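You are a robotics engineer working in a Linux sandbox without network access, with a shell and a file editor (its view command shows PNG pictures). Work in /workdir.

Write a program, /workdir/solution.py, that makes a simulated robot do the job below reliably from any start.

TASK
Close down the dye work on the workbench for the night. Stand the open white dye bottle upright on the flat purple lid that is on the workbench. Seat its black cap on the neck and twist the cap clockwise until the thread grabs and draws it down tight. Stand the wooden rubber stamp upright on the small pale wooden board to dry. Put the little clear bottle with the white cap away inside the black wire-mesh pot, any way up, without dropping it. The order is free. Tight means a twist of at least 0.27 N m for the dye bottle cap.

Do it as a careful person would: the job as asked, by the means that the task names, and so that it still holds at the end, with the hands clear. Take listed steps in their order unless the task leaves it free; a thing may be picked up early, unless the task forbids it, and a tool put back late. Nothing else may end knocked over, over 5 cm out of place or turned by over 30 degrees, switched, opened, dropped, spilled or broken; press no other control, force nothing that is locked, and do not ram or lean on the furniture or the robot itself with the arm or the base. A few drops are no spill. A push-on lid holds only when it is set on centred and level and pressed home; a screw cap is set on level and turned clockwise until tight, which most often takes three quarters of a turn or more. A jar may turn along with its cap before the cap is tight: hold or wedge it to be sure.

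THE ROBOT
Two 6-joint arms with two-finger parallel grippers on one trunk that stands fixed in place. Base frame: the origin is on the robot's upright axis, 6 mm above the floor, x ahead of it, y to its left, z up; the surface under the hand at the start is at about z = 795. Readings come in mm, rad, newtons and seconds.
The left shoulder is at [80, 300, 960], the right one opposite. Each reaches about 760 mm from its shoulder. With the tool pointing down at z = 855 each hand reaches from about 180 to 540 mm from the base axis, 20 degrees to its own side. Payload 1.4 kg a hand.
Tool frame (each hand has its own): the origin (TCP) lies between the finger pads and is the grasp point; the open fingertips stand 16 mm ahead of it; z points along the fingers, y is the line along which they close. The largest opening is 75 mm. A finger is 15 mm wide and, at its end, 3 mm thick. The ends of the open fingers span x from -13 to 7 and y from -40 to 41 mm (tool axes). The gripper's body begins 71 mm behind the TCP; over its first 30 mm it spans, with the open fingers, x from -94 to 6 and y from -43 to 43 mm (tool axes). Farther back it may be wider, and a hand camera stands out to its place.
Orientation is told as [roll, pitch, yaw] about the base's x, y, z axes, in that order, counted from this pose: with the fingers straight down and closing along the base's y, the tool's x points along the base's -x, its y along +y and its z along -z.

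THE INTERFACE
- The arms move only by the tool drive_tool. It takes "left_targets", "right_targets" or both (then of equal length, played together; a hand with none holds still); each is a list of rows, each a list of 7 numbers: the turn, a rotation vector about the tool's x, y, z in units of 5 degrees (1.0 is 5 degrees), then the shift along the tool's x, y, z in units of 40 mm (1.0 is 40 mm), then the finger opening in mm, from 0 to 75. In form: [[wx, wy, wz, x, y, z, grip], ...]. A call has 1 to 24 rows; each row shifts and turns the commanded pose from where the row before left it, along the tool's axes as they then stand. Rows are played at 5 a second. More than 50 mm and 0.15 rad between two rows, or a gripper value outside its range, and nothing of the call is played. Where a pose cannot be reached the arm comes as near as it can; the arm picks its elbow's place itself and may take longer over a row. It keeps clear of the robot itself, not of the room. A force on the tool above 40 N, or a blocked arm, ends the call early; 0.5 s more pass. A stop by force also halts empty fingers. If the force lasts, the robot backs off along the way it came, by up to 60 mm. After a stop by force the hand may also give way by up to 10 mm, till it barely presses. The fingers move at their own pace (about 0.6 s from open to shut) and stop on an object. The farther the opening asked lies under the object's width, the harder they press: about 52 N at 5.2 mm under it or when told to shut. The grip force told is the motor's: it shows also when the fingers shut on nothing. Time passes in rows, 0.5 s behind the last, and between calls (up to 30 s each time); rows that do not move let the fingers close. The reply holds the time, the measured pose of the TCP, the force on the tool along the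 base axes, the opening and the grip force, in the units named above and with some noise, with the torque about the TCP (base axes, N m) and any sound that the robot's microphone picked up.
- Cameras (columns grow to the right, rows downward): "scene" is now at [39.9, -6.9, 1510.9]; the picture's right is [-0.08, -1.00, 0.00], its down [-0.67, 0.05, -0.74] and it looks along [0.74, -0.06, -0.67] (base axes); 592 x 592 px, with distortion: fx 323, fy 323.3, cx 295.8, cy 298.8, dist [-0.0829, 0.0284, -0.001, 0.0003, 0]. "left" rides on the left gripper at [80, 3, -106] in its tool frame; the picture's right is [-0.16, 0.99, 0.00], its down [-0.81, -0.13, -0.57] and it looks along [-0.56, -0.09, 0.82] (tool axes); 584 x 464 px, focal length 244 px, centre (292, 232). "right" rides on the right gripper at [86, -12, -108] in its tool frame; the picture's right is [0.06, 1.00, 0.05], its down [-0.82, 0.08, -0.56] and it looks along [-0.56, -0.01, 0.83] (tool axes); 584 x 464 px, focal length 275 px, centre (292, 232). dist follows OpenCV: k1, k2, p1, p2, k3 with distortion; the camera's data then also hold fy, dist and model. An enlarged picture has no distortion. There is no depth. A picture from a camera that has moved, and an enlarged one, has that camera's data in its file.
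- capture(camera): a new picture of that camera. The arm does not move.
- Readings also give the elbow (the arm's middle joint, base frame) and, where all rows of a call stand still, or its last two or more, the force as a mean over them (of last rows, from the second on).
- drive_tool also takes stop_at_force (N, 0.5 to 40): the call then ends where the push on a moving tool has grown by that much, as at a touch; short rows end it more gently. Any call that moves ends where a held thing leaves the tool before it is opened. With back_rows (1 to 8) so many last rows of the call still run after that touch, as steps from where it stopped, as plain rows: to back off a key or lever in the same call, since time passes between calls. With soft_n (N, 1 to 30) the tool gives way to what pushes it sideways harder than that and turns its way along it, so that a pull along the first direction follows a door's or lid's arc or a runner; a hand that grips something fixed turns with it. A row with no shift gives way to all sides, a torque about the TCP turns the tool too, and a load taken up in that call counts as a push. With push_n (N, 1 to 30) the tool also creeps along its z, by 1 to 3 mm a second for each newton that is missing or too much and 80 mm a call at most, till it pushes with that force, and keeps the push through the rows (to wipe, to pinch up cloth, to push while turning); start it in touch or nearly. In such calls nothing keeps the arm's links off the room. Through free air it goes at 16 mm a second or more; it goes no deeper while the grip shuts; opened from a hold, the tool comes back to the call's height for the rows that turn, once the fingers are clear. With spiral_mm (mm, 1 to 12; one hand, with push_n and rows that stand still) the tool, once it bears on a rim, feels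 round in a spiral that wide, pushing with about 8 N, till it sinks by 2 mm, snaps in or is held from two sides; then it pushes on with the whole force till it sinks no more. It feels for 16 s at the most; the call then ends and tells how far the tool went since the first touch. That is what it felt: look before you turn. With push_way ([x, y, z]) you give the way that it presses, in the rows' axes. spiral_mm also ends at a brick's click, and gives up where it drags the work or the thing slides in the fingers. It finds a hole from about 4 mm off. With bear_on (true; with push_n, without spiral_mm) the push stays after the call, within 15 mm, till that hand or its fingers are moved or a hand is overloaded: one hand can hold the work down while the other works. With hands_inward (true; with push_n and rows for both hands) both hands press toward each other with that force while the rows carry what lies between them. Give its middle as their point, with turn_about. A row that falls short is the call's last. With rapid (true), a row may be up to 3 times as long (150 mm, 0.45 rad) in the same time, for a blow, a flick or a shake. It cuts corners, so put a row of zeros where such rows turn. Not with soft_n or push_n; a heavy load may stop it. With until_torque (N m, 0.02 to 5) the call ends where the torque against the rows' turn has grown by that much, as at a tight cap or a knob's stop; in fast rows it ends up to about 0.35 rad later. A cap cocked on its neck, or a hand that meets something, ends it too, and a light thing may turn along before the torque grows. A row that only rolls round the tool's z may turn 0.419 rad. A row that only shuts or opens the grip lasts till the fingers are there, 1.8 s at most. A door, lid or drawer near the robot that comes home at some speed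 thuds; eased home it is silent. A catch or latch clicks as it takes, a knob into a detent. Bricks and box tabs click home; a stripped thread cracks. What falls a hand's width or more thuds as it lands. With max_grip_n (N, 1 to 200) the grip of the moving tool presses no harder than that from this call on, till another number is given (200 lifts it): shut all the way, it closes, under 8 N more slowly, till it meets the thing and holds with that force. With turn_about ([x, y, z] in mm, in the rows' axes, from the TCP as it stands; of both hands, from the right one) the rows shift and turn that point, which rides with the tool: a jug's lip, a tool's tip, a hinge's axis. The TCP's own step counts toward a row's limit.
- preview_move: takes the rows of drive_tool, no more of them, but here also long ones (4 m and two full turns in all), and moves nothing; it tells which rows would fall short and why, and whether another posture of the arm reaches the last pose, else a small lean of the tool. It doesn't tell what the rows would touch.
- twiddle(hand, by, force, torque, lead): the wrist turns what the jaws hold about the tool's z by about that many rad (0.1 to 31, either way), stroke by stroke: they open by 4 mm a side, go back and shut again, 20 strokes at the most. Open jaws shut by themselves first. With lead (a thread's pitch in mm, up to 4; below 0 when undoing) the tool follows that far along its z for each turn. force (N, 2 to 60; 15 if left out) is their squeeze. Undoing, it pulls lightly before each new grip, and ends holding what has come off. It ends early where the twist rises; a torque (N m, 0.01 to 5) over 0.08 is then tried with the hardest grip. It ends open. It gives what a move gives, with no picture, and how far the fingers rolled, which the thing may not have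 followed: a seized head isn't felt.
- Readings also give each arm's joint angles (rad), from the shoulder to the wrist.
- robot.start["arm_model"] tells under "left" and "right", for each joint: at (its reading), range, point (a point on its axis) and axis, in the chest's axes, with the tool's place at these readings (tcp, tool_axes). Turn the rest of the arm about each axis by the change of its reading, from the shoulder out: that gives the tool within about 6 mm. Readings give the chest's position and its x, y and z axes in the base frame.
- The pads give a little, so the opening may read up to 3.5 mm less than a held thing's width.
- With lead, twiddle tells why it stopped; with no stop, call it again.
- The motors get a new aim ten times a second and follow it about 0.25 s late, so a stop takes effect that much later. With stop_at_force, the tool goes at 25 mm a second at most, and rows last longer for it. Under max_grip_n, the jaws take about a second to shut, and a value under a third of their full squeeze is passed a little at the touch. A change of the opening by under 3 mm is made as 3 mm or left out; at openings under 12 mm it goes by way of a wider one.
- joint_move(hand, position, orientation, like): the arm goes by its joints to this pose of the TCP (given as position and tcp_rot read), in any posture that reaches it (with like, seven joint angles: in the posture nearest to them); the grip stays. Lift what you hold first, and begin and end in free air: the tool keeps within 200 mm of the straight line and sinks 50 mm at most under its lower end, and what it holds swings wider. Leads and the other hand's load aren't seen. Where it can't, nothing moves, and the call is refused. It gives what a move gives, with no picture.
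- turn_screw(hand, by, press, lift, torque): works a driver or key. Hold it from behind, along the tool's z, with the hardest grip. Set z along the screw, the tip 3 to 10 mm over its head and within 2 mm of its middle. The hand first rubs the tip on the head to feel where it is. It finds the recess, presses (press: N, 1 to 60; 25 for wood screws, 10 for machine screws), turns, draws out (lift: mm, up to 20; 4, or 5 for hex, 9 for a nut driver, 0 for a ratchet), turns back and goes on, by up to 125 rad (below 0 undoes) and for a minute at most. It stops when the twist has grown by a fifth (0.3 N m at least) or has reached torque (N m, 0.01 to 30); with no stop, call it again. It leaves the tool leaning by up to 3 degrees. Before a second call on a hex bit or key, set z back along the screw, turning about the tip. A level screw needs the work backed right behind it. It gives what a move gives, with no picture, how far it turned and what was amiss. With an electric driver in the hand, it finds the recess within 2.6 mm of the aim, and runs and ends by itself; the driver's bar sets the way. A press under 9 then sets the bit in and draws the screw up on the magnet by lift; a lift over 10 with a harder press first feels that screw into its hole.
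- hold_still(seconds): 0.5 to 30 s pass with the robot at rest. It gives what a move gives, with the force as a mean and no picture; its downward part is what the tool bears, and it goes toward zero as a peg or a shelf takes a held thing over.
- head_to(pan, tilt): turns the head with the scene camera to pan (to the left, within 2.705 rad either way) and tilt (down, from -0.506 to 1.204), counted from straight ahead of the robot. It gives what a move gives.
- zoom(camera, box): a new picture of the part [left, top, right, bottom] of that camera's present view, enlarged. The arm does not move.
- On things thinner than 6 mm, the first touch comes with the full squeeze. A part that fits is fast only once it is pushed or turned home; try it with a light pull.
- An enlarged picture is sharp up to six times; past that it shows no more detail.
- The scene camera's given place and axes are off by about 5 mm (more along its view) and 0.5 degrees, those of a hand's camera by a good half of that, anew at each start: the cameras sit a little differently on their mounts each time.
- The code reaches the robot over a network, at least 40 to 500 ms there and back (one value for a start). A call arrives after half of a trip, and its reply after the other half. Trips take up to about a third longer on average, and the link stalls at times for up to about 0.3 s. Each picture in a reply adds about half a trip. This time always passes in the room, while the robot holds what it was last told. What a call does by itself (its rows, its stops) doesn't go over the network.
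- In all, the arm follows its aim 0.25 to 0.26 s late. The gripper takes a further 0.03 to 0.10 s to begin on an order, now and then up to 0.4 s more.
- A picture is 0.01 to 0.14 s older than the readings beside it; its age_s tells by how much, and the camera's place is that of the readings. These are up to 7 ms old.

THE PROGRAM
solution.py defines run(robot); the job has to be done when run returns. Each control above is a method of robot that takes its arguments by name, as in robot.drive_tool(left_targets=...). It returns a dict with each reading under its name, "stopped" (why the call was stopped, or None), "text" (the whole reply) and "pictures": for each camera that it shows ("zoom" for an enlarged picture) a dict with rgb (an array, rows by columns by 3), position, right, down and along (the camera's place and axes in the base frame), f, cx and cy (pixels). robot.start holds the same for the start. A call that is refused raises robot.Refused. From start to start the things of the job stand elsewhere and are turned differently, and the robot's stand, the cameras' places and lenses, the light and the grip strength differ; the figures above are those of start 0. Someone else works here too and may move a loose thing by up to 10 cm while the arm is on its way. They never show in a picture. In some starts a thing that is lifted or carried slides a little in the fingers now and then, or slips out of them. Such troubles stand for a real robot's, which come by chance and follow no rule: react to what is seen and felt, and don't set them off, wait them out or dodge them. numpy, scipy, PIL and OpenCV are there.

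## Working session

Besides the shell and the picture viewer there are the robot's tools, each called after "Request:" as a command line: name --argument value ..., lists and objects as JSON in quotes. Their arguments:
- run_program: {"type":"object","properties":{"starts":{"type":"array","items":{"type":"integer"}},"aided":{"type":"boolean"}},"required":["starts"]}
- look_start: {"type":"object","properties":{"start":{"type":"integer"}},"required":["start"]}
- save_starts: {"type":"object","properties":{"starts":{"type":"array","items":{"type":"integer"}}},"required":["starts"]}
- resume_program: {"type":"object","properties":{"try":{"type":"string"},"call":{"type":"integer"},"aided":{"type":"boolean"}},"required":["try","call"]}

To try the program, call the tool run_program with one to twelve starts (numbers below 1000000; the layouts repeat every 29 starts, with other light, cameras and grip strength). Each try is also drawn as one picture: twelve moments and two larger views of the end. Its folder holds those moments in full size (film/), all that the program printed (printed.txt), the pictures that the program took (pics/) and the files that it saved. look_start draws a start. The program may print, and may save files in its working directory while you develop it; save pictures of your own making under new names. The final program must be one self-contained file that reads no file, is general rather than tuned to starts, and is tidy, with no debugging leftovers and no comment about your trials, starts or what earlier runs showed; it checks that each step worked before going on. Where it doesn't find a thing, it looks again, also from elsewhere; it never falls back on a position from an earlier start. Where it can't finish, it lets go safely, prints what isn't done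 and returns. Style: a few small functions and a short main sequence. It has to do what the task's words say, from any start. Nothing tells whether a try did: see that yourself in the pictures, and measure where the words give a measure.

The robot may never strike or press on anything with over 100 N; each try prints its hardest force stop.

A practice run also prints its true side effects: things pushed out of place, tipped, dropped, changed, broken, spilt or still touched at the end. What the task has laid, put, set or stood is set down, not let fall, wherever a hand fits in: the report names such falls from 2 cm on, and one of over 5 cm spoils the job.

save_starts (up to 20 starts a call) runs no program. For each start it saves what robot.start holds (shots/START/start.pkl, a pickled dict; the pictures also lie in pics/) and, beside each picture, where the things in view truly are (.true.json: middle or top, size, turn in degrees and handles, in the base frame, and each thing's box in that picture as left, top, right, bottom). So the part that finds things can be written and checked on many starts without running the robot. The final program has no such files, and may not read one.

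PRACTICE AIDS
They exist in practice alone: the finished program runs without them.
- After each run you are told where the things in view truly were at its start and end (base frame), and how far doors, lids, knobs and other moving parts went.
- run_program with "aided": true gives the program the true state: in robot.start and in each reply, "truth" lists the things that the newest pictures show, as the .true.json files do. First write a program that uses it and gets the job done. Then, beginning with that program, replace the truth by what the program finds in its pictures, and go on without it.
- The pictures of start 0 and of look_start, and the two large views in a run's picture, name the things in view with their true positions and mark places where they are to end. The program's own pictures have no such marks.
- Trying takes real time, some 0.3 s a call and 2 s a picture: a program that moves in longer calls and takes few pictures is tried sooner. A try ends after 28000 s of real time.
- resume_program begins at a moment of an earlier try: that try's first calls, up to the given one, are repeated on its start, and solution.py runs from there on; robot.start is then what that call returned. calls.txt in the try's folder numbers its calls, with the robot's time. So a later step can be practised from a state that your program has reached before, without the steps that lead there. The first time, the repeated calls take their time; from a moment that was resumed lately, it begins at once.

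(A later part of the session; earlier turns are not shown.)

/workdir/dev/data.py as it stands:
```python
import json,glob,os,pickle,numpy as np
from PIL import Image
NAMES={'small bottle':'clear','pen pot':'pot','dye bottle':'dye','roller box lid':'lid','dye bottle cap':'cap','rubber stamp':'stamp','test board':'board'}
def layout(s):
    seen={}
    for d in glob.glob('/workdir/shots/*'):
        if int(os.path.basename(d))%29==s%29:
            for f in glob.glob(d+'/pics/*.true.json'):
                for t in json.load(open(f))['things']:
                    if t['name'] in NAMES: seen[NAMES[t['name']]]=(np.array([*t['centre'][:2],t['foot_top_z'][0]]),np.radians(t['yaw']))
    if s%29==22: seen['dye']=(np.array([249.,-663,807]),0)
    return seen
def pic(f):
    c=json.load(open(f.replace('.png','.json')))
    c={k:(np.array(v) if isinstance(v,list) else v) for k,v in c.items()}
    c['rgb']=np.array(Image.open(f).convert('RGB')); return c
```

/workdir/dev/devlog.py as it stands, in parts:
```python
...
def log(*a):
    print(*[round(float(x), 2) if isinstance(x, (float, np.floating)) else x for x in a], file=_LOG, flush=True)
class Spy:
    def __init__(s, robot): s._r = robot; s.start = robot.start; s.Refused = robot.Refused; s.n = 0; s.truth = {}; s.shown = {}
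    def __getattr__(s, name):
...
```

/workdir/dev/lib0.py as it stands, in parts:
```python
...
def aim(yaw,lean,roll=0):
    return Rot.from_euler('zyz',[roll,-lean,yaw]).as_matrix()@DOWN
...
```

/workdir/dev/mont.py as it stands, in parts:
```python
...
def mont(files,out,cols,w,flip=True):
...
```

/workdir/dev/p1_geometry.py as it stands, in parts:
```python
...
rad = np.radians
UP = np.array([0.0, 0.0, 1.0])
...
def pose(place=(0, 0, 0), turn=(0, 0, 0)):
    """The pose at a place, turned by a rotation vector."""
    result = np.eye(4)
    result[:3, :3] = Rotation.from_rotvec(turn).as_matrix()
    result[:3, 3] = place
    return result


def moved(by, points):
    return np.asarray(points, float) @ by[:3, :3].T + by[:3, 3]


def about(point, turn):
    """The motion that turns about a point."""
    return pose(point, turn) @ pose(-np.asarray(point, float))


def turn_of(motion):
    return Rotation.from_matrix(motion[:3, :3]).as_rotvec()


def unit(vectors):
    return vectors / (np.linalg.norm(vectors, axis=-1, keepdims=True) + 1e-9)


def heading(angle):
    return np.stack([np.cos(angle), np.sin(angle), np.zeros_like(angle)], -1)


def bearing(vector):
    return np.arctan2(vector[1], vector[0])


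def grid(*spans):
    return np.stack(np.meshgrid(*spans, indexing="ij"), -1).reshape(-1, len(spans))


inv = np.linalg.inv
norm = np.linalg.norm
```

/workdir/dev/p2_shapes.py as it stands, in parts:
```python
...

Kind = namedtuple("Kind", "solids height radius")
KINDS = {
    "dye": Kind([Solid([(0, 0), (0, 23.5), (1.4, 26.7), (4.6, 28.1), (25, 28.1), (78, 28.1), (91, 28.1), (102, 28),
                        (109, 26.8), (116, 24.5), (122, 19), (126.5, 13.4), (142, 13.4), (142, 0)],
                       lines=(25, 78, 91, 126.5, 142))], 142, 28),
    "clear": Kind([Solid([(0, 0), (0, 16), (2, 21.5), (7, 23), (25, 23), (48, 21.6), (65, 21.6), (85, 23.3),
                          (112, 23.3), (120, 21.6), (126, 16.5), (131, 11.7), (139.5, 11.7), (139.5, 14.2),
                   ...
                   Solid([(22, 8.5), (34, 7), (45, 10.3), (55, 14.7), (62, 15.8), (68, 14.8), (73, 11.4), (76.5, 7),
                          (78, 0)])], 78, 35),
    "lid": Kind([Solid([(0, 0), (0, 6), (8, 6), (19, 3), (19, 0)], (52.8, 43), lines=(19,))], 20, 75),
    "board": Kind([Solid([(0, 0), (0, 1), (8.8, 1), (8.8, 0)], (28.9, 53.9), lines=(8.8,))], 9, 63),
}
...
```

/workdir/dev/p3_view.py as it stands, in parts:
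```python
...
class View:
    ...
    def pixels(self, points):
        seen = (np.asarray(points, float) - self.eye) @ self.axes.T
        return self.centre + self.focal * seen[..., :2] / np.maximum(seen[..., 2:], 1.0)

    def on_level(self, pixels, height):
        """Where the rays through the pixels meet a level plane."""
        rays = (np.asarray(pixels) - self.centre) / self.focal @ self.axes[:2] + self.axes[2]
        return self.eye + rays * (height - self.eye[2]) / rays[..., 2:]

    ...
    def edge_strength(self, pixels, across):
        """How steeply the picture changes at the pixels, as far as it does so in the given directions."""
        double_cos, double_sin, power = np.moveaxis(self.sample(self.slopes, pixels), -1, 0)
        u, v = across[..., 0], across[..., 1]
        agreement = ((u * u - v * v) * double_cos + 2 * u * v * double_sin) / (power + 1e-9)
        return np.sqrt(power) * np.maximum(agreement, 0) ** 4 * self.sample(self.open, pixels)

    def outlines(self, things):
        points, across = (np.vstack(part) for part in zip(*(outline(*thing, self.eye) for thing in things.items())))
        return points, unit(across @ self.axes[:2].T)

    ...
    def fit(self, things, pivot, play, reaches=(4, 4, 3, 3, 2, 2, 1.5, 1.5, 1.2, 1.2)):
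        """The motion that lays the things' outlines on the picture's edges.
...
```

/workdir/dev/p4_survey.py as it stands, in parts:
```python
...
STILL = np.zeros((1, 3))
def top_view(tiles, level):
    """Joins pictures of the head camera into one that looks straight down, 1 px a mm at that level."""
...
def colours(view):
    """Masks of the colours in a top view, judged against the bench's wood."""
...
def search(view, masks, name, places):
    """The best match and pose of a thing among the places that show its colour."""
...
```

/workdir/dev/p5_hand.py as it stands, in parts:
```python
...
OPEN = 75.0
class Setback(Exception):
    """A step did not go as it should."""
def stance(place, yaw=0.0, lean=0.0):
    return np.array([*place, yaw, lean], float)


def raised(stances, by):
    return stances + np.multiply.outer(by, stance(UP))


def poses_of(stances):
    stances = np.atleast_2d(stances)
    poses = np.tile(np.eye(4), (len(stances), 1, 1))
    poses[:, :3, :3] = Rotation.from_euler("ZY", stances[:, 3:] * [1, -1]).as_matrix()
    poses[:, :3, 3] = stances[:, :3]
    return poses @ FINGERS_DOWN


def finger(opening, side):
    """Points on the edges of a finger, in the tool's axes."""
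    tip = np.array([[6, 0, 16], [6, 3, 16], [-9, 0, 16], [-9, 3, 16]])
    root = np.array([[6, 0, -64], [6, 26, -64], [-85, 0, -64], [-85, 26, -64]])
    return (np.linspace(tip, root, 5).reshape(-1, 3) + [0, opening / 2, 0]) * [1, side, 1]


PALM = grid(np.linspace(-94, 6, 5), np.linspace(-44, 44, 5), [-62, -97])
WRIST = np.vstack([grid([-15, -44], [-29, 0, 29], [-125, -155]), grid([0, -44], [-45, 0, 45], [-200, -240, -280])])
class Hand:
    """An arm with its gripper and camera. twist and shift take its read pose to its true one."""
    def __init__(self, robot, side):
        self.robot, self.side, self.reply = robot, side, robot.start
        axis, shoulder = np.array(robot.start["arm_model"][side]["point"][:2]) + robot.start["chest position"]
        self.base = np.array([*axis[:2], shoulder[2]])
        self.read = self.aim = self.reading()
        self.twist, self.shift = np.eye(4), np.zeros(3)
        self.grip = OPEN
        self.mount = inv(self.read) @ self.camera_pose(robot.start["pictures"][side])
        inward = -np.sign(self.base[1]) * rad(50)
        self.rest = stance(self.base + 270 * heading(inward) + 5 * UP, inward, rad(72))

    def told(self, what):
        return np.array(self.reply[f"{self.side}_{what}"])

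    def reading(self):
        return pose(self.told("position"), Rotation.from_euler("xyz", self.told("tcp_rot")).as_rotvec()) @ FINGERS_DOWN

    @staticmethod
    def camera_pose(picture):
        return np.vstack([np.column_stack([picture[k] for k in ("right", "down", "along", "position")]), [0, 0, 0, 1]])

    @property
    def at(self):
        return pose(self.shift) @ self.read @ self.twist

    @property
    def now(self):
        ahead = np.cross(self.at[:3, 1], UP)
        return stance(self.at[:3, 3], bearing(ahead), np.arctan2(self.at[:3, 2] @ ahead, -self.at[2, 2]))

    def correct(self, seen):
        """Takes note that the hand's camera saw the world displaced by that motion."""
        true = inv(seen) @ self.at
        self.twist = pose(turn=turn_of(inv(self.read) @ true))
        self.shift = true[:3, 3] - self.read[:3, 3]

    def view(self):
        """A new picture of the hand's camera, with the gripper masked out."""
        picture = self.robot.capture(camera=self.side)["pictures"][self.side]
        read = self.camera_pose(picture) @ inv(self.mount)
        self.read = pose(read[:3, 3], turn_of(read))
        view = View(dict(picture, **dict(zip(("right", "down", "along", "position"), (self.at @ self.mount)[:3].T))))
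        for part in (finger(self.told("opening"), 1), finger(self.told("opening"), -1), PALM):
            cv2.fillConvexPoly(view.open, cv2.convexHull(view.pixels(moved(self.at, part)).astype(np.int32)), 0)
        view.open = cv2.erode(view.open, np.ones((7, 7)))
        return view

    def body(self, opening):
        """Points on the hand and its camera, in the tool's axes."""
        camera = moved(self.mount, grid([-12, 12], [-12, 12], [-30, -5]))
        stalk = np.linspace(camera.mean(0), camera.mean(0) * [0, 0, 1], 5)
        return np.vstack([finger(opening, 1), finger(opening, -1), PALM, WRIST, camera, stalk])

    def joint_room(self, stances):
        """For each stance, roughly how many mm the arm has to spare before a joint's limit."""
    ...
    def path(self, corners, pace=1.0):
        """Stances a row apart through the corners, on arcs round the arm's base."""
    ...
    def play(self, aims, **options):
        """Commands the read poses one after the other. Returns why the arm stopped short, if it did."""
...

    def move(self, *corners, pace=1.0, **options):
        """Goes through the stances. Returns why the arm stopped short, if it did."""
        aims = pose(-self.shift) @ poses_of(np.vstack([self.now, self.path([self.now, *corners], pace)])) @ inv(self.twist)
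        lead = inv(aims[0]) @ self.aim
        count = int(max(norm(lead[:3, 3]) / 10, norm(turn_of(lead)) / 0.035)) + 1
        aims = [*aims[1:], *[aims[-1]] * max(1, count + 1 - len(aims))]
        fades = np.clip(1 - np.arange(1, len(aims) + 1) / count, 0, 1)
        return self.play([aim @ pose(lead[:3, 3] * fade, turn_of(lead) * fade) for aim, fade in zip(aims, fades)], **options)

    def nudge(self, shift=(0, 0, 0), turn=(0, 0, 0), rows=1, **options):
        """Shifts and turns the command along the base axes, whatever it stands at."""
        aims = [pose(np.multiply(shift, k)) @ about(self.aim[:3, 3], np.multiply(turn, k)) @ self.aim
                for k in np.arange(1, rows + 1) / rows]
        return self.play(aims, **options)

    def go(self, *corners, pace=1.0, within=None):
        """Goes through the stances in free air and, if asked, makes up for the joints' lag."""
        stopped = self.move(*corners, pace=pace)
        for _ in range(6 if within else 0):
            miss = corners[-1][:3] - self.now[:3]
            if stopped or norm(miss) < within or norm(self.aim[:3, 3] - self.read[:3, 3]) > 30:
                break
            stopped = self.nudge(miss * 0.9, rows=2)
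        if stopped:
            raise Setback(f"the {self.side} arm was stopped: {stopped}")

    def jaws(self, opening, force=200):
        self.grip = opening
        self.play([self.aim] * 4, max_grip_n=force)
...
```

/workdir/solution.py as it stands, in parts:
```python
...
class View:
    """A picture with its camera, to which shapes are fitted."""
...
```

View /tmp/m.png

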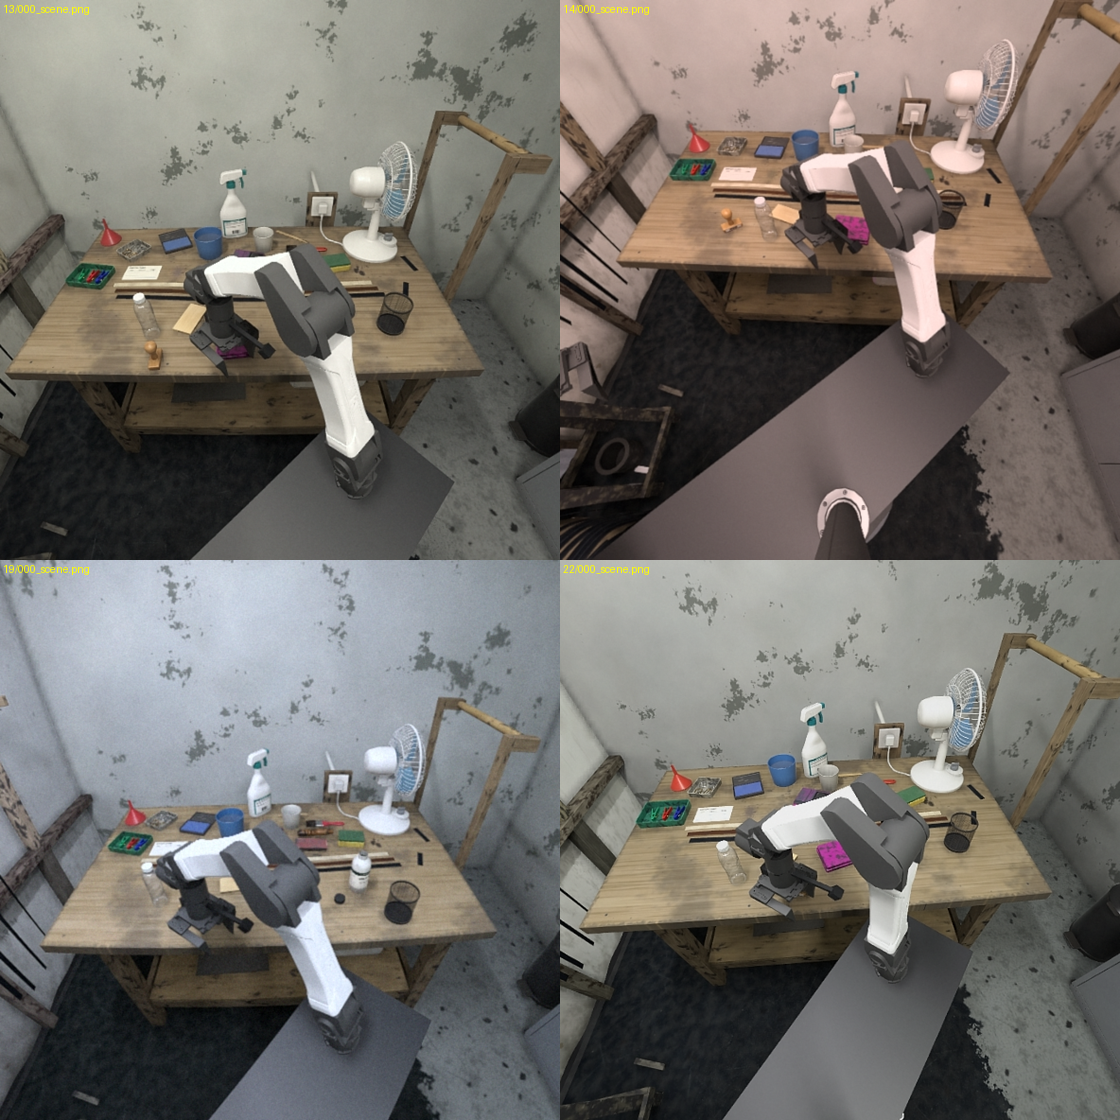

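```bash
cd /workdir/dev && python3 - <<'EOF'
s=open('p2_shapes.py').read()
s=s.replace('Kind = namedtuple("Kind", "solids height radius")','Kind = namedtuple("Kind", "solids height radius half_sides", defaults=[(0, 0)])')
s=s.replace('(78, 0)])], 78, 35)','(78, 0)])], 78, 4, (28, 12))').replace('lines=(19,))], 20, 75)','lines=(19,))], 20, 6, (53, 43))').replace('lines=(8.8,))], 9, 63)','lines=(8.8,))], 9, 1, (29, 54))')
s+='''

def skin(name, at):
    """Some points all over a thing at a pose."""
    return moved(at, np.vstack([solid.points[1::3, ::6].reshape(-1, 3) for solid in KINDS[name].solids]))
'''
open('p2_shapes.py','w').write(s)
s=open('p1_geometry.py').read()
s=s.replace('''def grid(''','''def wrapped(angle, period=2 * np.pi):
    return (angle + period / 2) % period - period / 2


def grid(''')
open('p1_geometry.py','w').write(s)
s=open('p5_hand.py').read()
s=s[:s.index('    def move(self')]+'''    def move(self, *corners, pace=1.0, **options):
        """Goes through the stances, with the command as far ahead as load and friction hold it now."""
        lead = inv(self.twist) @ inv(self.read) @ self.aim
        stances = np.vstack([self.now, self.path([self.now, *corners], pace), corners[-1]])
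        return self.play(pose(-self.shift) @ poses_of(stances) @ lead, **options)

    def go(self, *corners, pace=1.0, within=np.inf):
        """Goes through the stances and makes up for the joints' lag till it is within so many mm of the last."""
        for _ in range(8):
            stopped = self.move(*corners, pace=pace)
            if stopped:
                raise Setback(f"the {self.side} arm was stopped: {stopped}")
            corners = corners[-1:]
            miss = inv(self.at) @ poses_of(corners)[0]
            log('   miss', self.at[:3, :3] @ miss[:3, 3], np.degrees(turn_of(miss)), 'lead', self.lead)  #dev
            if norm([*miss[:3, 3], *60 * turn_of(miss)]) < within or norm(self.lead) > 60:
                break

    def relax(self):
        """Takes the command back to where the hand is, so that it presses on nothing."""
        lead = inv(self.read) @ self.aim
        shares = np.linspace(1, 0, int(max(norm(lead[:3, 3]) / 10, norm(turn_of(lead)) / 0.05)) + 2)[1:]
        self.play([self.read @ pose(lead[:3, 3] * share, turn_of(lead) * share) for share in shares])

    def jaws(self, opening, force=200):
        self.grip = opening
        self.play([self.aim] * 4, max_grip_n=force)
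'''
s=s.replace('''    def correct(self''','''    @property
    def lead(self):
        return self.aim[:3, 3] - self.read[:3, 3]

    def correct(self''')
s=s.replace('''        self.grip = OPEN
''','''        self.grip, self.load = OPEN, {}
''')
s=s.replace('''        for part in (finger(self.told("opening"), 1), finger(self.told("opening"), -1), PALM):
            cv2.fillConvexPoly(view.open, cv2.convexHull(view.pixels(moved(self.at, part)).astype(np.int32)), 0)
        view.open = cv2.erode(view.open, np.ones((7, 7)))
''','''        for part in (*self.fingers(), PALM):
            view.hide(moved(self.at, part))
''')
s=s.replace('''    def body(self, opening):
        """Points on the hand and its camera, in the tool's axes."""''','''    def fingers(self):
        return [finger(self.told("opening"), side) for side in (1, -1)]

    def body(self):
        """Points on the rest of the hand, its camera and its load, in the tool's axes."""''')
s=s.replace("np.vstack([finger(opening, 1), finger(opening, -1), PALM, WRIST, camera, stalk])","np.vstack([PALM, WRIST, camera, stalk, *(skin(*held) for held in self.load.items())])")
s=s.replace('''def poses_of''','''def backed(stances, by):
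    """The stances drawn back along the fingers."""
    yaw, lean = stances[..., 3], stances[..., 4:]
    return np.concatenate([stances[..., :3] - by * (np.sin(lean) * heading(yaw) - np.cos(lean) * UP), stances[..., 3:]], -1)


def poses_of''')
open('p5_hand.py','w').write(s)
s=open('p3_view.py').read()
s=s.replace('''    def on_level(''','''    def hide(self, points):
        """Leaves the part of the picture that these points span out of all fits."""
        hull = cv2.convexHull(np.clip(self.pixels(points), -5000, 5000).astype(np.int32))
        cv2.polylines(cv2.fillConvexPoly(self.open, hull, 0), [hull], True, 0, 6)

    def on_level(''')
open('p3_view.py','w').write(s)
EOF
cat > t8.py <<'EOF'
from dbg import *
from p5_hand import *
class Rb: start=pickle.load(open('/workdir/shots/0/start.pkl','rb'))
h=Hand(Rb,'right'); m=Rb.start['arm_model']['right']; print({k:v for k,v in m.items() if k not in('at','range','point','axis')})
ch=np.array(Rb.start['chest position']); rg=np.array(m['range'])
def fk(q):
    M=np.eye(4)
    for j in range(7): M=M@about(np.array(m['point'][j])+ch,np.array(m['axis'][j])*(q[j]-m['at'][j]))
    return M@h.read
from scipy.optimize import least_squares
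rng=np.random.default_rng(0); 
for i in range(40):
    r=rng.uniform(300,740); b=rng.uniform(-.8,.8); s=stance(h.base*[1,1,0]+r*heading(b)+rng.uniform(810,1080)*UP,b+rng.uniform(-1.3,1.3),rng.uniform(.4,1.57))
    T=poses_of(s)[0]
    f=lambda x:(lambda E:np.r_[E[:3,3],200*turn_of(E)])(inv(T)@fk(np.insert(x,2,0)))
    o=least_squares(f,np.delete(m['at'],2),bounds=np.delete(rg,2,0).T)
    print(int(r),int(s[2]),np.degrees([s[3]-b,s[4]]).round(),'room',h.joint_room(s).round(),'res',norm(o.fun).round(1),'jroom',np.minimum(o.x-np.delete(rg,2,0)[:,0],np.delete(rg,2,0)[:,1]-o.x).round(2)[1:])
EOF
python3 t8.py | awk 'NR<=30'
```

```text
{'slides': [False, False, False, False, False, False, False], 'tcp': [397.3, -300.2, -75.8], 'tool_axes': [[-1.0, -0.0093, -0.0022], [-0.0093, 0.9999, -0.0083], [0.0023, -0.0083, -1.0]]}
580 821 [-72.  77.] room [-1.] res 0.2 jroom [0.51 0.21 0.4  0.19 0.71]
701 1006 [ 6. 86.] room [56.] res 0.0 jroom [1.19 1.15 1.13 1.39 2.05]
658 1041 [-69.  72.] room [-108.] res 51.7 jroom [0.85 0.21 0.88 0.32 1.48]
377 956 [-30.  51.] room [175.] res 0.0 jroom [1.46 0.87 1.27 1.01 1.58]
312 991 [22. 64.] room [154.] res 0.0 jroom [1.   0.53 1.42 0.97 1.75]
468 1074 [28. 67.] room [143.] res 0.0 jroom [1.6  1.29 1.3  0.94 1.76]
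602 846 [33. 58.] room [81.] res 0.0 jroom [1.18 1.35 1.53 0.95 1.64]
436 1050 [65. 47.] room [27.] res 0.0 jroom [1.56 0.96 0.14 0.75 0.83]
551 970 [-24.  49.] room [74.] res 0.0 jroom [1.5  1.29 1.07 1.16 1.71]
691 978 [-62.  79.] room [-55.] res 32.0 jroom [0.69 0.21 1.25 0.36 1.72]
646 1046 [-66.  45.] room [-135.] res 80.3 jroom [0.99 0.21 0.43 0.79 1.15]
366 1025 [-40.  26.] room [74.] res 0.0 jroom [1.71 1.43 0.38 1.22 1.35]
478 834 [12. 43.] room [176.] res 0.0 jroom [1.56 1.11 1.49 1.36 1.87]
595 1064 [-20.  30.] room [-85.] res 53.9 jroom [1.1  0.21 0.3  1.35 1.75]
576 928 [68. 56.] room [-15.] res 8.1 jroom [0.81 0.21 0.22 0.58 0.87]
487 1078 [67. 54.] room [-43.] res 10.7 jroom [1.29 0.48 0.   0.62 0.85]
633 952 [43. 51.] room [-17.] res 9.9 jroom [0.85 0.21 0.56 0.91 1.44]
623 1061 [-57.  72.] room [-28.] res 15.0 jroom [0.95 0.21 0.69 0.45 1.47]
708 813 [54. 89.] room [-24.] res 19.2 jroom [0.32 0.21 1.19 0.44 1.98]
721 1072 [58. 78.] room [-98.] res 61.1 jroom [0.81 0.21 1.33 0.49 1.89]
511 1026 [63. 41.] room [-23.] res 9.3 jroom [1.14 0.33 0.   0.87 0.94]
537 1061 [-68.  72.] room [-14.] res 6.3 jroom [1.02 0.21 0.08 0.3  0.9 ]
570 1004 [-72.  74.] room [-34.] res 14.3 jroom [0.88 0.21 0.23 0.25 0.89]
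525 827 [51. 27.] room [42.] res 0.0 jroom [1.12 1.03 0.69 1.15 1.17]
451 1070 [ 9. 40.] room [67.] res 0.0 jroom [1.8  1.24 0.63 1.41 1.91]
406 870 [-56.  42.] room [148.] res 0.0 jroom [1.68 1.15 1.02 0.87 1.03]
557 1028 [ 9. 42.] room [21.] res 0.0 jroom [1.36 0.79 0.64 1.41 1.92]
481 979 [68. 48.] room [33.] res 0.0 jroom [1.35 0.93 0.26 0.72 0.76]
543 1039 [-53.  50.] room [-2.] res 0.9 jroom [1.07 0.21 0.14 0.79 1.18]
```

```bash
cd /workdir/dev && grep -n "zoom\|head_to" ../runs/007_start2/solution.py | head; python3 -c "
import pickle; s=pickle.load(open('/workdir/shots/0/start.pkl','rb')); print(list(s)); print({k:v for k,v in s['pictures']['scene'].items() if k!='rgb'})"; cat > t9.py <<'EOF'
from dbg import *
from p4_survey import *
ims=[]
for d in sorted(glob.glob('../runs/007_*')):
    v=top_view([View(pic(f)) for f in sorted(glob.glob(d+'/pics/*zoom.png'))[:3]],795)
    M=colours(v)
    wood=cv2.morphologyEx(M['wood'].astype(np.uint8),cv2.MORPH_OPEN,np.ones((15,15)))
    c=max(cv2.findContours(wood,cv2.RETR_EXTERNAL,cv2.CHAIN_APPROX_SIMPLE)[0],key=cv2.contourArea)
    im=np.clip(v.rgb,0,255).astype(np.uint8).copy(); cv2.polylines(im,[c],True,(255,0,0),3); cv2.polylines(im,[cv2.approxPolyDP(cv2.convexHull(c),8,True)],True,(0,255,0),3); ims.append(im)
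mont(ims,'/tmp/m.png',3,500)
EOF
python3 t9.py
```

```text
61:def zoom_at(robot,name,c,P,half):
64:    return robot.zoom(camera=name,box=[int(u-half),int(v-hv),int(u+half),int(v+hv)])
75:    robot.head_to(pan=float(np.arctan2(d[1],d[0])),tilt=0.8)
80:        r=robot.zoom(camera='scene',box=[int(u-w),int(296-w),int(u+w),int(296+w)]); keep('tile',r); T.update({t['name']:t for t in r['truth']})
83:        keep('z:'+n,zoom_at(robot,'scene',c,T[n]['centre'],c['f']*0.14))
['stopped', 'text', 'time', 'left_position', 'left_tcp_rot', 'left_contact_force', 'left_torque', 'left_opening', 'left_finger_force', 'left_joint angles', 'left_elbow', 'right_position', 'right_tcp_rot', 'right_contact_force', 'right_torque', 'right_opening', 'right_finger_force', 'right_joint angles', 'right_elbow', 'chest position', 'chest axes', 'head pan, tilt', 'pictures', 'arm_model']
{'position': array([  39.9,   -6.9, 1510.9]), 'right': array([-0.0795, -0.9968,  0.    ]), 'down': array([-0.6678,  0.0532, -0.7425]), 'along': array([ 0.7401, -0.059 , -0.6699]), 'f': 323.0, 'cx': 295.8, 'cy': 298.8, 'fy': 323.3, 'dist': array([-0.0829,  0.0284, -0.001 ,  0.0003,  0.    ]), 'model': 'radial', 'age_s': 0.13}
```

View /tmp/m.png

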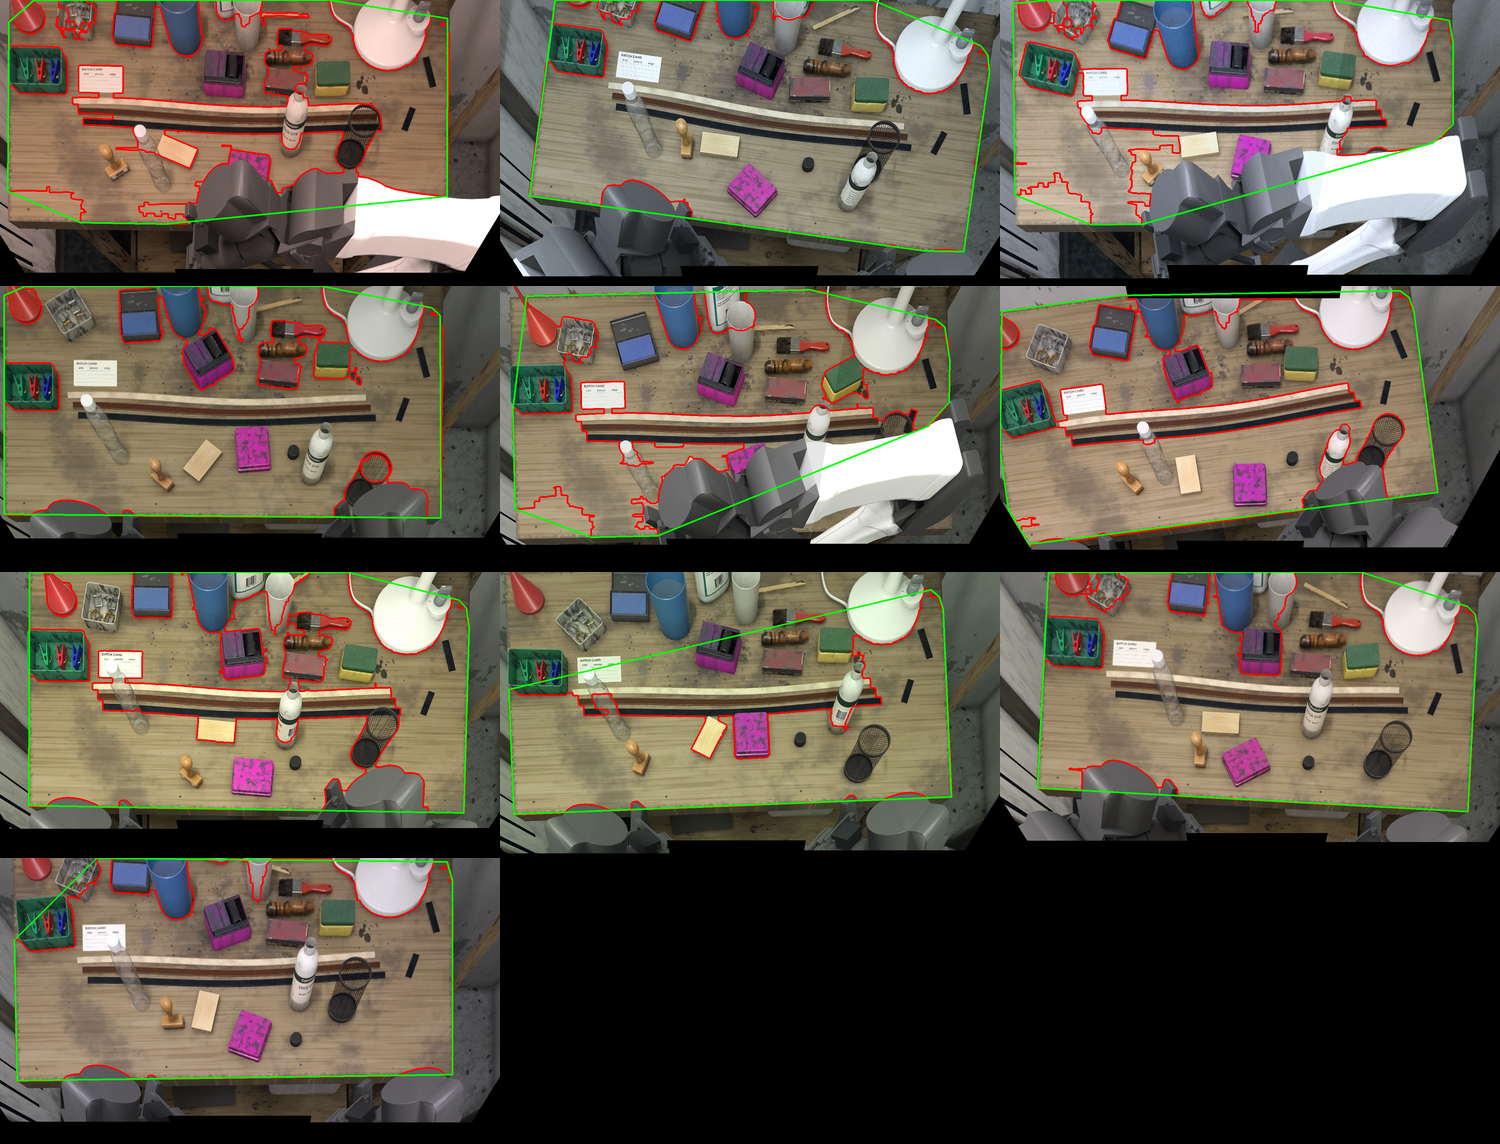

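```bash
cd /workdir/dev && cat > p6_bench.py <<'EOF'
from p5_hand import *  #dev


# --------------------------------------------------------------------- bench

SURE = {"dye": 0.42, "clear": 0.33, "cap": 0.62, "pot": 0.52, "stamp": 0.42, "lid": 0.58, "board": 0.54}


class Bench:
    """The workbench and the poses of the things on it, as the head camera sees them."""

    def __init__(self, robot):
        self.robot, self.things, self.level = robot, {}, 795.0
        robot.head_to(pan=float(robot.start["head pan, tilt"][0]), tilt=0.8)

    def zoom(self, column, row, half):
        box = np.clip([column - half, row - half, column + half, row + half], 0, 592).astype(int).tolist()
        return View(self.robot.zoom(camera="scene", box=box)["pictures"]["zoom"])

    def survey(self, names):
        """Finds the bench's top, its front edge and the named things. The arms have to be at rest."""
        half = min(0.3 * self.robot.start["pictures"]["scene"]["f"], 104)
        view = top_view([self.zoom(296 + 1.8 * k * half, 296, half) for k in (0, -1, 1)], self.level)
        masks = colours(view)
        rim = wood_rim(masks["wood"])
        inside = cv2.fillConvexPoly(np.zeros_like(view.open), rim, 1)
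        places = view.on_level(2.0 * np.argwhere(inside[::2, ::2])[:, ::-1], self.level)
        self.places = places[np.hypot(places[:, 0] - 60, np.abs(places[:, 1]) - 300) < 830]
        fits = {name: search(view, masks, name, self.places) for name in names}
        log('survey', *[f'{n} {f[0]:.2f}' for n, f in fits.items()])  #dev
        found = {name: at for name, (match, at) in fits.items() if match > SURE[name]}
        if found and not self.things:
            self.level = np.median([at[2, 3] for at in found.values()])
            corners = view.on_level(rim, self.level)
            sides = np.cross(np.roll(corners, -1, 0) - corners, UP)
            front = np.argmax(sides @ -view.axes[1])
            self.edge, self.inward = corners[front], unit(sides[front])
        for name in names:
            self.things.pop(name, None)
        for name, at in found.items():
            middle = KINDS[name].height / 2
            at[:3, 3] = view.on_level(view.pixels(moved(at, middle * UP)), self.level + middle) - middle * UP
            self.things[name] = at
        log('  ', self.level, self.edge, self.inward * 100, *[f'{n}{a[:2, 3]}' for n, a in self.things.items()])  #dev

    def place(self, name):
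        if name not in self.things:
            raise Setback(f"the {name} is not to be seen")
        return self.things[name][:3, 3]

    def gap_to_top(self, points):
        return np.maximum(points[..., 2] - self.level, (self.edge - points) @ self.inward)

    def gap_to_things(self, points, but):
        gap = np.full(points.shape[:-1], np.inf)
        for name in self.things.keys() - but:
            kind, local = KINDS[name], moved(inv(self.things[name]), points)
            aside = norm(np.maximum(np.abs(local[..., :2]) - kind.half_sides, 0), axis=-1) - kind.radius
            gap = np.minimum(gap, np.maximum(aside, local[..., 2] - kind.height))
        return gap
EOF
cat >> p4_survey.py <<'EOF'


def wood_rim(wood):
    """The corners of the bench's top in the picture, in clockwise order."""
    wood = cv2.morphologyEx(wood.astype(np.uint8), cv2.MORPH_OPEN, np.ones((15, 15)))
    top = max(cv2.findContours(wood, cv2.RETR_EXTERNAL, cv2.CHAIN_APPROX_SIMPLE)[0], key=cv2.contourArea)
    return cv2.approxPolyDP(cv2.convexHull(top), 8, True)[:, 0]
EOF
cat > p7_plan.py <<'EOF'
from p6_bench import *  #dev


# ------------------------------------------------------------------ planning

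# Where a thing is gripped (height, and how far short of its axis), its width there, the force and the leans that suit.
Grip = namedtuple("Grip", "height short width force leans")
GRIPS = {"dye": Grip(85, 0, 56, 35, (44, 71)), "clear": Grip(141, 0, 28, 20, (32, 77)),
         "stamp": Grip(62, 0, 31, 25, (32, 68)), "cap": Grip(15, 4, 32, 30, (34, 53))}
HOVER = 90


def strain(bench, hand, stances, but=()):
    """For each stance, a cost that soars as the hand nears a thing, the bench or the end of its reach."""
    poses, fingers = poses_of(stances), np.vstack(hand.fingers())
    points = np.vstack([fingers, hand.body()]) @ poses[:, :3, :3].transpose(0, 2, 1) + poses[:, None, :3, 3]
    gaps = [bench.gap_to_things(points, but).min(1) - 25, bench.gap_to_top(points[:, len(fingers):]).min(1) - 12,
            hand.joint_room(stances) - 12]
    return np.exp(np.minimum(np.array(gaps) / -6, 30)).sum(0)


def travel(bench, hand, goal, but=(), within=np.inf):
    """Goes to a stance by a short and low route that keeps clear of the things."""
    def drawn_in(end, radius):
        out = (end[:3] - hand.base) * [1, 1, 0]
        return end - stance(unit(out) * max(norm(out) - radius, 0))

    def cost(route):
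        stances = hand.path([hand.now, *route])
        return np.sum(strain(bench, hand, stances, but) + 0.3)

    routes = [[goal]]
    for lift, radius in grid([0, 25, 50, 90, 130, 170, 210], [800, 620, 540, 460, 380, 300]):
        tops = [raised(end, max(hand.now[2], goal[2]) + lift - end[2]) for end in (hand.now, goal)]
        inner = [drawn_in(top, radius) for top in tops]
        routes += [[*inner, goal], [tops[0], *inner, goal], [*inner, tops[1], goal], [tops[0], *inner, tops[1], goal]]
    route = min(routes, key=cost)
    log('travel', hand.side, cost(route), *[r[:3].round() for r in route])  #dev
    hand.go(*route, pace=0.5 if hand.load else 0.9, within=within)


def stances_round(bench, hand, place, name, but):
    """The stances from which a thing at that place may be gripped, by lean and yaw, and their costs."""
    grip = GRIPS[name]
    leans, turns = rad(np.arange(*grip.leans, 3)), rad(np.arange(-60, 61, 6))
    lean, turn = grid(leans, turns).T
    yaw = bearing(place - hand.base) + turn
    stances = np.column_stack([place + grip.height * UP - grip.short * heading(yaw), yaw, lean])
    passed = [raised(stances, 25), *(backed(stances, by) for by in np.linspace(0, HOVER, 4))]
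    costs = np.max([strain(bench, hand, part, but) for part in passed], 0) + turn ** 2 + 2 * (lean - leans.mean()) ** 2
    return stances.reshape(len(leans), -1, 5), costs.reshape(len(leans), -1)


Plan = namedtuple("Plan", "cost hand grasp release")


def plan_transfer(bench, hand, name, place, onto):
    """The best stances for that hand to take the thing and to stand it at the place."""
    grasps, grasp_costs = stances_round(bench, hand, bench.place(name), name, [name])
    releases, release_costs = stances_round(bench, hand, place, name, [name, onto] if onto == "pot" else [name])
    if onto == "pot":
        above = raised(releases.reshape(-1, 5), KINDS[onto].height + 20)
        release_costs += strain(bench, hand, above).reshape(release_costs.shape)
    costs = grasp_costs[:, :, None] + release_costs[:, None]
    if onto == "board":
        wanted = bearing(bench.things[onto][:3, 1]) - bearing(bench.things[name][:3, 0])
        costs += 1.5 * np.sin(releases[:, None, :, 3] - grasps[:, :, None, 3] - wanted) ** 2
    lean, first, second = np.unravel_index(costs.argmin(), costs.shape)
    return Plan(costs.min(), hand, grasps[lean, first], releases[lean, second])


HOLD_HEIGHT, STROKE = 38, rad(90)


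def hold_stance(hand, place):
    return stance(place + HOLD_HEIGHT * UP, bearing(place - hand.base), rad(90))


def stroke_stances(holder, place, lean, height=150):
    """The stances through which the cap on a bottle at that place is turned in one stroke."""
    yaws = bearing(place - holder.base) + rad(42) + np.linspace(STROKE, 0, 7)
    return np.array([stance(place + height * UP - GRIPS["cap"].short * heading(yaw), yaw, lean) for yaw in yaws])


def work_spot(bench, left, right):
    """A place by the front edge where the left hand can hold the dye bottle low while the right turns the cap."""
    def cost(place):
        hold = hold_stance(left, place)
        return (strain(bench, left, [hold, backed(hold, 60)], ["dye"]).sum()
                + strain(bench, right, stroke_stances(left, place, rad(40), 170), ["dye"]).max()
                + np.exp((70 - bench.gap_to_things(place, ["dye"])) / 12) + norm(place - bench.place("dye")) / 500)

    places = bench.edge + grid([55], np.arange(-1500, 1500, 20)) @ [bench.inward, np.cross(UP, bench.inward)]
    return min(places[norm(places - left.base, axis=1) < 850], key=cost)


def relay_spot(bench, hands, name):
    """A free place that both hands reach with ease."""
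    places = bench.places[(bench.places - bench.edge) @ bench.inward > 60][::7] * [1, 1, 0] + bench.level * UP
    reach = np.max([norm(places - hand.base, axis=1) for hand in hands], 0)
    return places[np.argmin(reach / 50 + np.exp((90 - bench.gap_to_things(places, [name])) / 15))]
EOF
cat > p8_steps.py <<'EOF'
from p7_plan import *  #dev


# ------------------------------------------------------------------- looking

def calibrate(bench, hand):
    """Finds how the hand truly lies against its readings, from its view of all the things."""
    toward = bearing(np.mean([at[:3, 3] for at in bench.things.values()], 0) - hand.base)
    travel(bench, hand, stance(hand.base * [1, 1, 0] + 320 * heading(toward) + (bench.level + 240) * UP, toward, rad(35)))
    view = hand.view()
    points, across = (part[::5] for part in view.outlines(bench.things))
    turns = rad(grid(np.arange(-10, 10, 0.5), np.arange(-8, 8, 0.5), np.arange(-7.5, 8, 1.5))) @ view.axes
    turned = (points - view.eye) @ Rotation.from_rotvec(-turns).as_matrix() + view.eye
    strength = view.edge_strength(view.pixels(turned), across)
    seen = about(view.eye, turns[np.sum(strength / (strength + 0.03), 1).argmax()])
    for reaches in ((8, 8, 6, 6, 4, 4, 3, 3), (3, 2, 2, 1.5, 1.5, 1.2, 1.2)):
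        things = {name: seen @ at for name, at in bench.things.items()}
        seen = view.fit(things, hand.at[:3, 3], np.repeat([0.05, 8], 3), reaches) @ seen
    hand.correct(seen)
    log('cal', hand.side, view.match({n: seen @ a for n, a in bench.things.items()}, STILL)[0], np.degrees(turn_of(hand.twist)), hand.shift)  #dev


def spot(view, name, at, span=21, tilt=0.01):
    """The match and the pose of a thing that the view shows near the given pose."""
    steps = np.arange(-span, span + 0.1, 1.5)
    shifts = grid(steps, steps, np.linspace(-span, span, 7)) @ view.axes
    at = pose(shifts[view.match({name: at}, shifts).argmax()]) @ at
    at = view.fit({name: at}, moved(at, UP * KINDS[name].height / 2), np.array([tilt, tilt, 0.03, 5, 5, 5])) @ at
    return view.match({name: at}, STILL)[0], at


def sight(bench, hand, name):
    """Checks that a thing is still in its place, and takes the hand's bearings from it."""
    view, expected = hand.view(), bench.things[name]
    for held, at in hand.load.items():
        view.hide(skin(held, hand.at @ at))
    match, at = spot(view, name, expected)
    middle = UP * KINDS[name].height * 0.7
    miss = moved(at, middle) - moved(expected, middle)
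    log('sight', name, match, miss, 'shift', hand.shift - miss); keep(view, name, at, expected)  #dev
    if match < 0.3:
        raise Setback(f"the {name} is no longer where it was")
    hand.correct(pose(miss))


# --------------------------------------------------------------------- steps

def pick(bench, hand, name, grasp):
    grip = GRIPS[name]
    hand.grip = min(grip.width + 32, OPEN)
    travel(bench, hand, backed(grasp, HOVER), within=10)
    sight(bench, hand, name)
    hand.go(backed(grasp, 45), pace=0.5, within=3)
    sight(bench, hand, name)
    hand.go(grasp, pace=0.4, within=2)
    hand.jaws(0, grip.force)
    if abs(hand.told("opening") + 1 - grip.width) > 5:
        raise Setback(f"the fingers missed the {name}")
    hand.load = {name: inv(hand.at) @ bench.things.pop(name)}
    hand.load[name][1, 3] = -(hand.load[name][1, 2] * grip.height)
    hand.go(raised(grasp, 22), pace=0.3, within=4)


def lower(hand, goal):
    """Goes down in small steps till what the hand holds stands on something. Returns how far above the goal."""
    hand.go(raised(goal, 12), pace=0.3, within=3)
    while hand.now[2] > goal[2] - 30:
        height = hand.now[2]
        hand.go(raised(goal, height - 4 - goal[2]))
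        if hand.lead[2] < -12 and height - hand.now[2] < 1.2:
            break
    return hand.now[2] - goal[2]


def put(bench, hand, name, release, onto):
    depth = KINDS[onto].height if onto == "pot" else 10
    travel(bench, hand, raised(release, depth + 20), within=5)
    if onto and onto != "pot":
        sight(bench, hand, onto)
    else:  #dev
        hand.view()  #dev
    log('lowered', lower(hand, release))  #dev
    hand.view()  #dev
    hand.relax()
    hand.jaws(min(GRIPS[name].width + 32, OPEN))
    bench.things[name] = pose(moved(hand.at, hand.load[name][:3, 3]), bearing((hand.at @ hand.load.pop(name))[:3, 0]) * UP)
    hand.go(backed(hand.now, HOVER), pace=0.4)
    view = hand.view()
    match, at = spot(view, name, bench.things[name])
    log('stands', name, match, at[:3, 3], bench.things[name][:3, 3]); keep(view, name, at, bench.things[name])  #dev
    at[2, 3] = release[2] - GRIPS[name].height
    bench.things[name] = at


def transfer(bench, hands, name, place, onto=None):
    plan = min((plan_transfer(bench, hand, name, place, onto) for hand in hands), key=lambda plan: plan.cost)
    log('PLAN', name, onto, plan.cost, plan.hand.side, plan.grasp[:3], np.degrees(plan.grasp[3:]), plan.release[:3], np.degrees(plan.release[3:]))  #dev
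    pick(bench, plan.hand, name, plan.grasp)
    put(bench, plan.hand, name, plan.release, onto)
    return plan.hand
EOF
cat >> devlog.py <<'EOF'
import pickle, os
_KEPT = []
def keep(view, name, at, expected):
    _KEPT.append(dict(n=_SPY[0].n, name=name, at=at.copy(), expected=expected.copy(), open=np.packbits(view.open > 0, axis=1), png=cv2.imencode('.png', view.rgb)[1],
                      cam=dict(position=view.eye, right=view.axes[0], down=view.axes[1], along=view.axes[2], f=view.focal, cx=view.centre[0] + .5, cy=view.centre[1] + .5)))
    with open('kept.pkl', 'ab') as f: pickle.dump(_KEPT.pop(), f)
_SPY = []
def checkpoint(tag, *objs):
    log('CHECKPOINT', tag, _SPY[0].n)
    pickle.dump((_SPY[0].n, _SPY[0].start, [(type(o).__name__, {k: v for k, v in o.__dict__.items() if k != 'robot'}) for o in objs]), open(f'cp_{tag}.pkl', 'wb'))
def restore(robot, path):
    robot.n, robot.start, objs = pickle.load(open('/workdir/runs/' + path, 'rb')); out = []
    for cls, d in objs:
        o = object.__new__(globals()[cls]); o.__dict__.update(d); o.robot = robot; out.append(o)
    return out
EOF
sed -i 's/s.truth = {}; s.shown = {}/s.truth = {}; s.shown = {}; _SPY.append(s)/' devlog.py
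cat > exp3.py <<'EOF'

def run(robot):
    robot=Spy(robot); L,R=hands=Hand(robot,'left'),Hand(robot,'right')
    for h in hands: h.go(raised(h.now,90),h.rest)
    bench=Bench(robot); bench.survey(KINDS)
    calibrate(bench,L); travel(bench,L,L.rest); calibrate(bench,R)
    transfer(bench,[R],'dye',work_spot(bench,L,R))
    checkpoint('a',bench,L,R)
    st,co=stances_round(bench,R,bench.place('cap'),'cap',['cap']); g=st.reshape(-1,5)[co.argmin()]; log('cap',co.min(),np.degrees(g[3:]))
    pick(bench,R,'cap',g); R.view()
    D=bench.place('dye'); S=stroke_stances(L,D,g[4],175)
    travel(bench,R,raised(S[0],15))
    hold=hold_stance(L,D); pre=backed(hold,90)
    travel(bench,L,raised(pre,70)-stance((0,0,0),0,rad(28)),within=10); sight(bench,L,'dye')
    travel(bench,L,backed(hold,55),but=['dye'],within=3); L.go(hold,pace=.4,within=2); L.relax(); L.jaws(0); L.relax()
    R.go(S[0],within=2); R.view()
    checkpoint('b',bench,L,R)
    robot.capture(camera='scene')
EOF
echo 'P="p1_geometry.py p2_shapes.py p3_view.py p4_survey.py p5_hand.py p6_bench.py p7_plan.py p8_steps.py"' > env.sh
cat > build.py <<'EOF'
import sys,re,glob,os
os.chdir('/workdir/dev')
final='--final' in sys.argv
files=sorted(glob.glob('p[0-9]_*.py'))+([] if final else ['devlog.py'])+[a for a in sys.argv[1:] if a!='--final']
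out=''
for f in files:
    for l in open(f):
        if '#dev' in l and (final or l.startswith('from p')): continue
        out+=l
compile(out,'s','exec')
open('/workdir/solution.py','w').write(out)
EOF
rm env.sh; python3 build.py exp3.py
```

```text
(no output)
```

Request:
run_program --starts '[0]' --aided true

```text
start 0: the program ran to its end; ended at 127 s after 83 calls; force stops 0; side effects: dye bottle is still touched; dye bottle/cap is still touched; picture: runs/012_start0/film.png
truly, at the start (base frame, mm): small bottle middle [729.0, 253.0, 869.0], turned -104.0 degrees; pen pot middle [593.0, -400.0, 843.0], turned -153.0 degrees; dye bottle middle [655.0, -167.0, 865.0], turned 178.0 degrees; roller box lid middle [549.0, -62.0, 804.0], turned 80.0 degrees; rubber stamp middle [566.0, 117.0, 833.0], turned -135.0 degrees; test board middle [693.0, 32.0, 799.0], turned -10.0 degrees; dye bottle cap middle [581.0, -191.0, 802.0], turned 19.0 degrees; bottle cap middle [729.0, 253.0, 940.0], turned -104.0 degrees; 19 mm leather strap middle [745.0, -77.0, 796.0], its own corners [[716.0, -205.0, 796.0], [718.0, -516.0, 796.0], [809.0, 359.0, 796.0], [742.0, 41.0, 796.0]], 100% lying open
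truly, at the end (base frame, mm): small bottle middle [729.0, 253.0, 869.0], turned -104.0 degrees; pen pot middle [593.0, -400.0, 843.0], turned -153.0 degrees; dye bottle middle [501.0, -277.0, 866.0], turned 169.0 degrees; roller box lid middle [549.0, -62.0, 804.0], turned 80.0 degrees; rubber stamp middle [566.0, 117.0, 833.0], turned -135.0 degrees; test board middle [693.0, 32.0, 799.0], turned -10.0 degrees; dye bottle cap middle [505.0, -280.0, 957.0], turned 147.0 degrees; 19 mm leather strap middle [745.0, -77.0, 796.0], its own corners [[716.0, -205.0, 796.0], [718.0, -516.0, 796.0], [809.0, 359.0, 796.0], [742.0, 41.0, 796.0]], 100% lying open; 19 mm leather strap middle [777.0, -65.0, 796.0], its own corners [[745.0, -219.0, 796.0], [749.0, -504.0, 796.0], [840.0, 371.0, 796.0], [821.0, 372.0, 796.0]], 100% lying open; sanding block middle [853.0, -239.0, 803.0], turned 78.0 degrees; sponge middle [841.0, -394.0, 811.0]; 19 mm leather strap middle [808.0, -54.0, 796.0], its own corners [[773.0, -233.0, 796.0], [780.0, -493.0, 796.0], [870.0, 383.0, 796.0], [851.0, 384.0, 796.0]], 100% lying open; leather offcut middle [726.0, -598.0, 796.0], its own corners [[753.0, -622.0, 796.0], [762.0, -605.0, 796.0], [699.0, -574.0, 796.0], [690.0, -591.0, 796.0]], 100% lying open; wooden edge slicker middle [920.0, -256.0, 807.0], turned 86.0 degrees; dye roller middle [902.0, -87.0, 816.0], turned to -0.0 degrees (shut 0.0, open 360.0)
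truly, parts that move: dye roller turns from 0 (shut) to 360 (open) degrees: -0 at the start, -0 to -0 on the way, -0 at the end; roller box flap turns from 0 (shut) to 115 (open) degrees: -0 at the start, -0 to -0 on the way, -0 at the end
```

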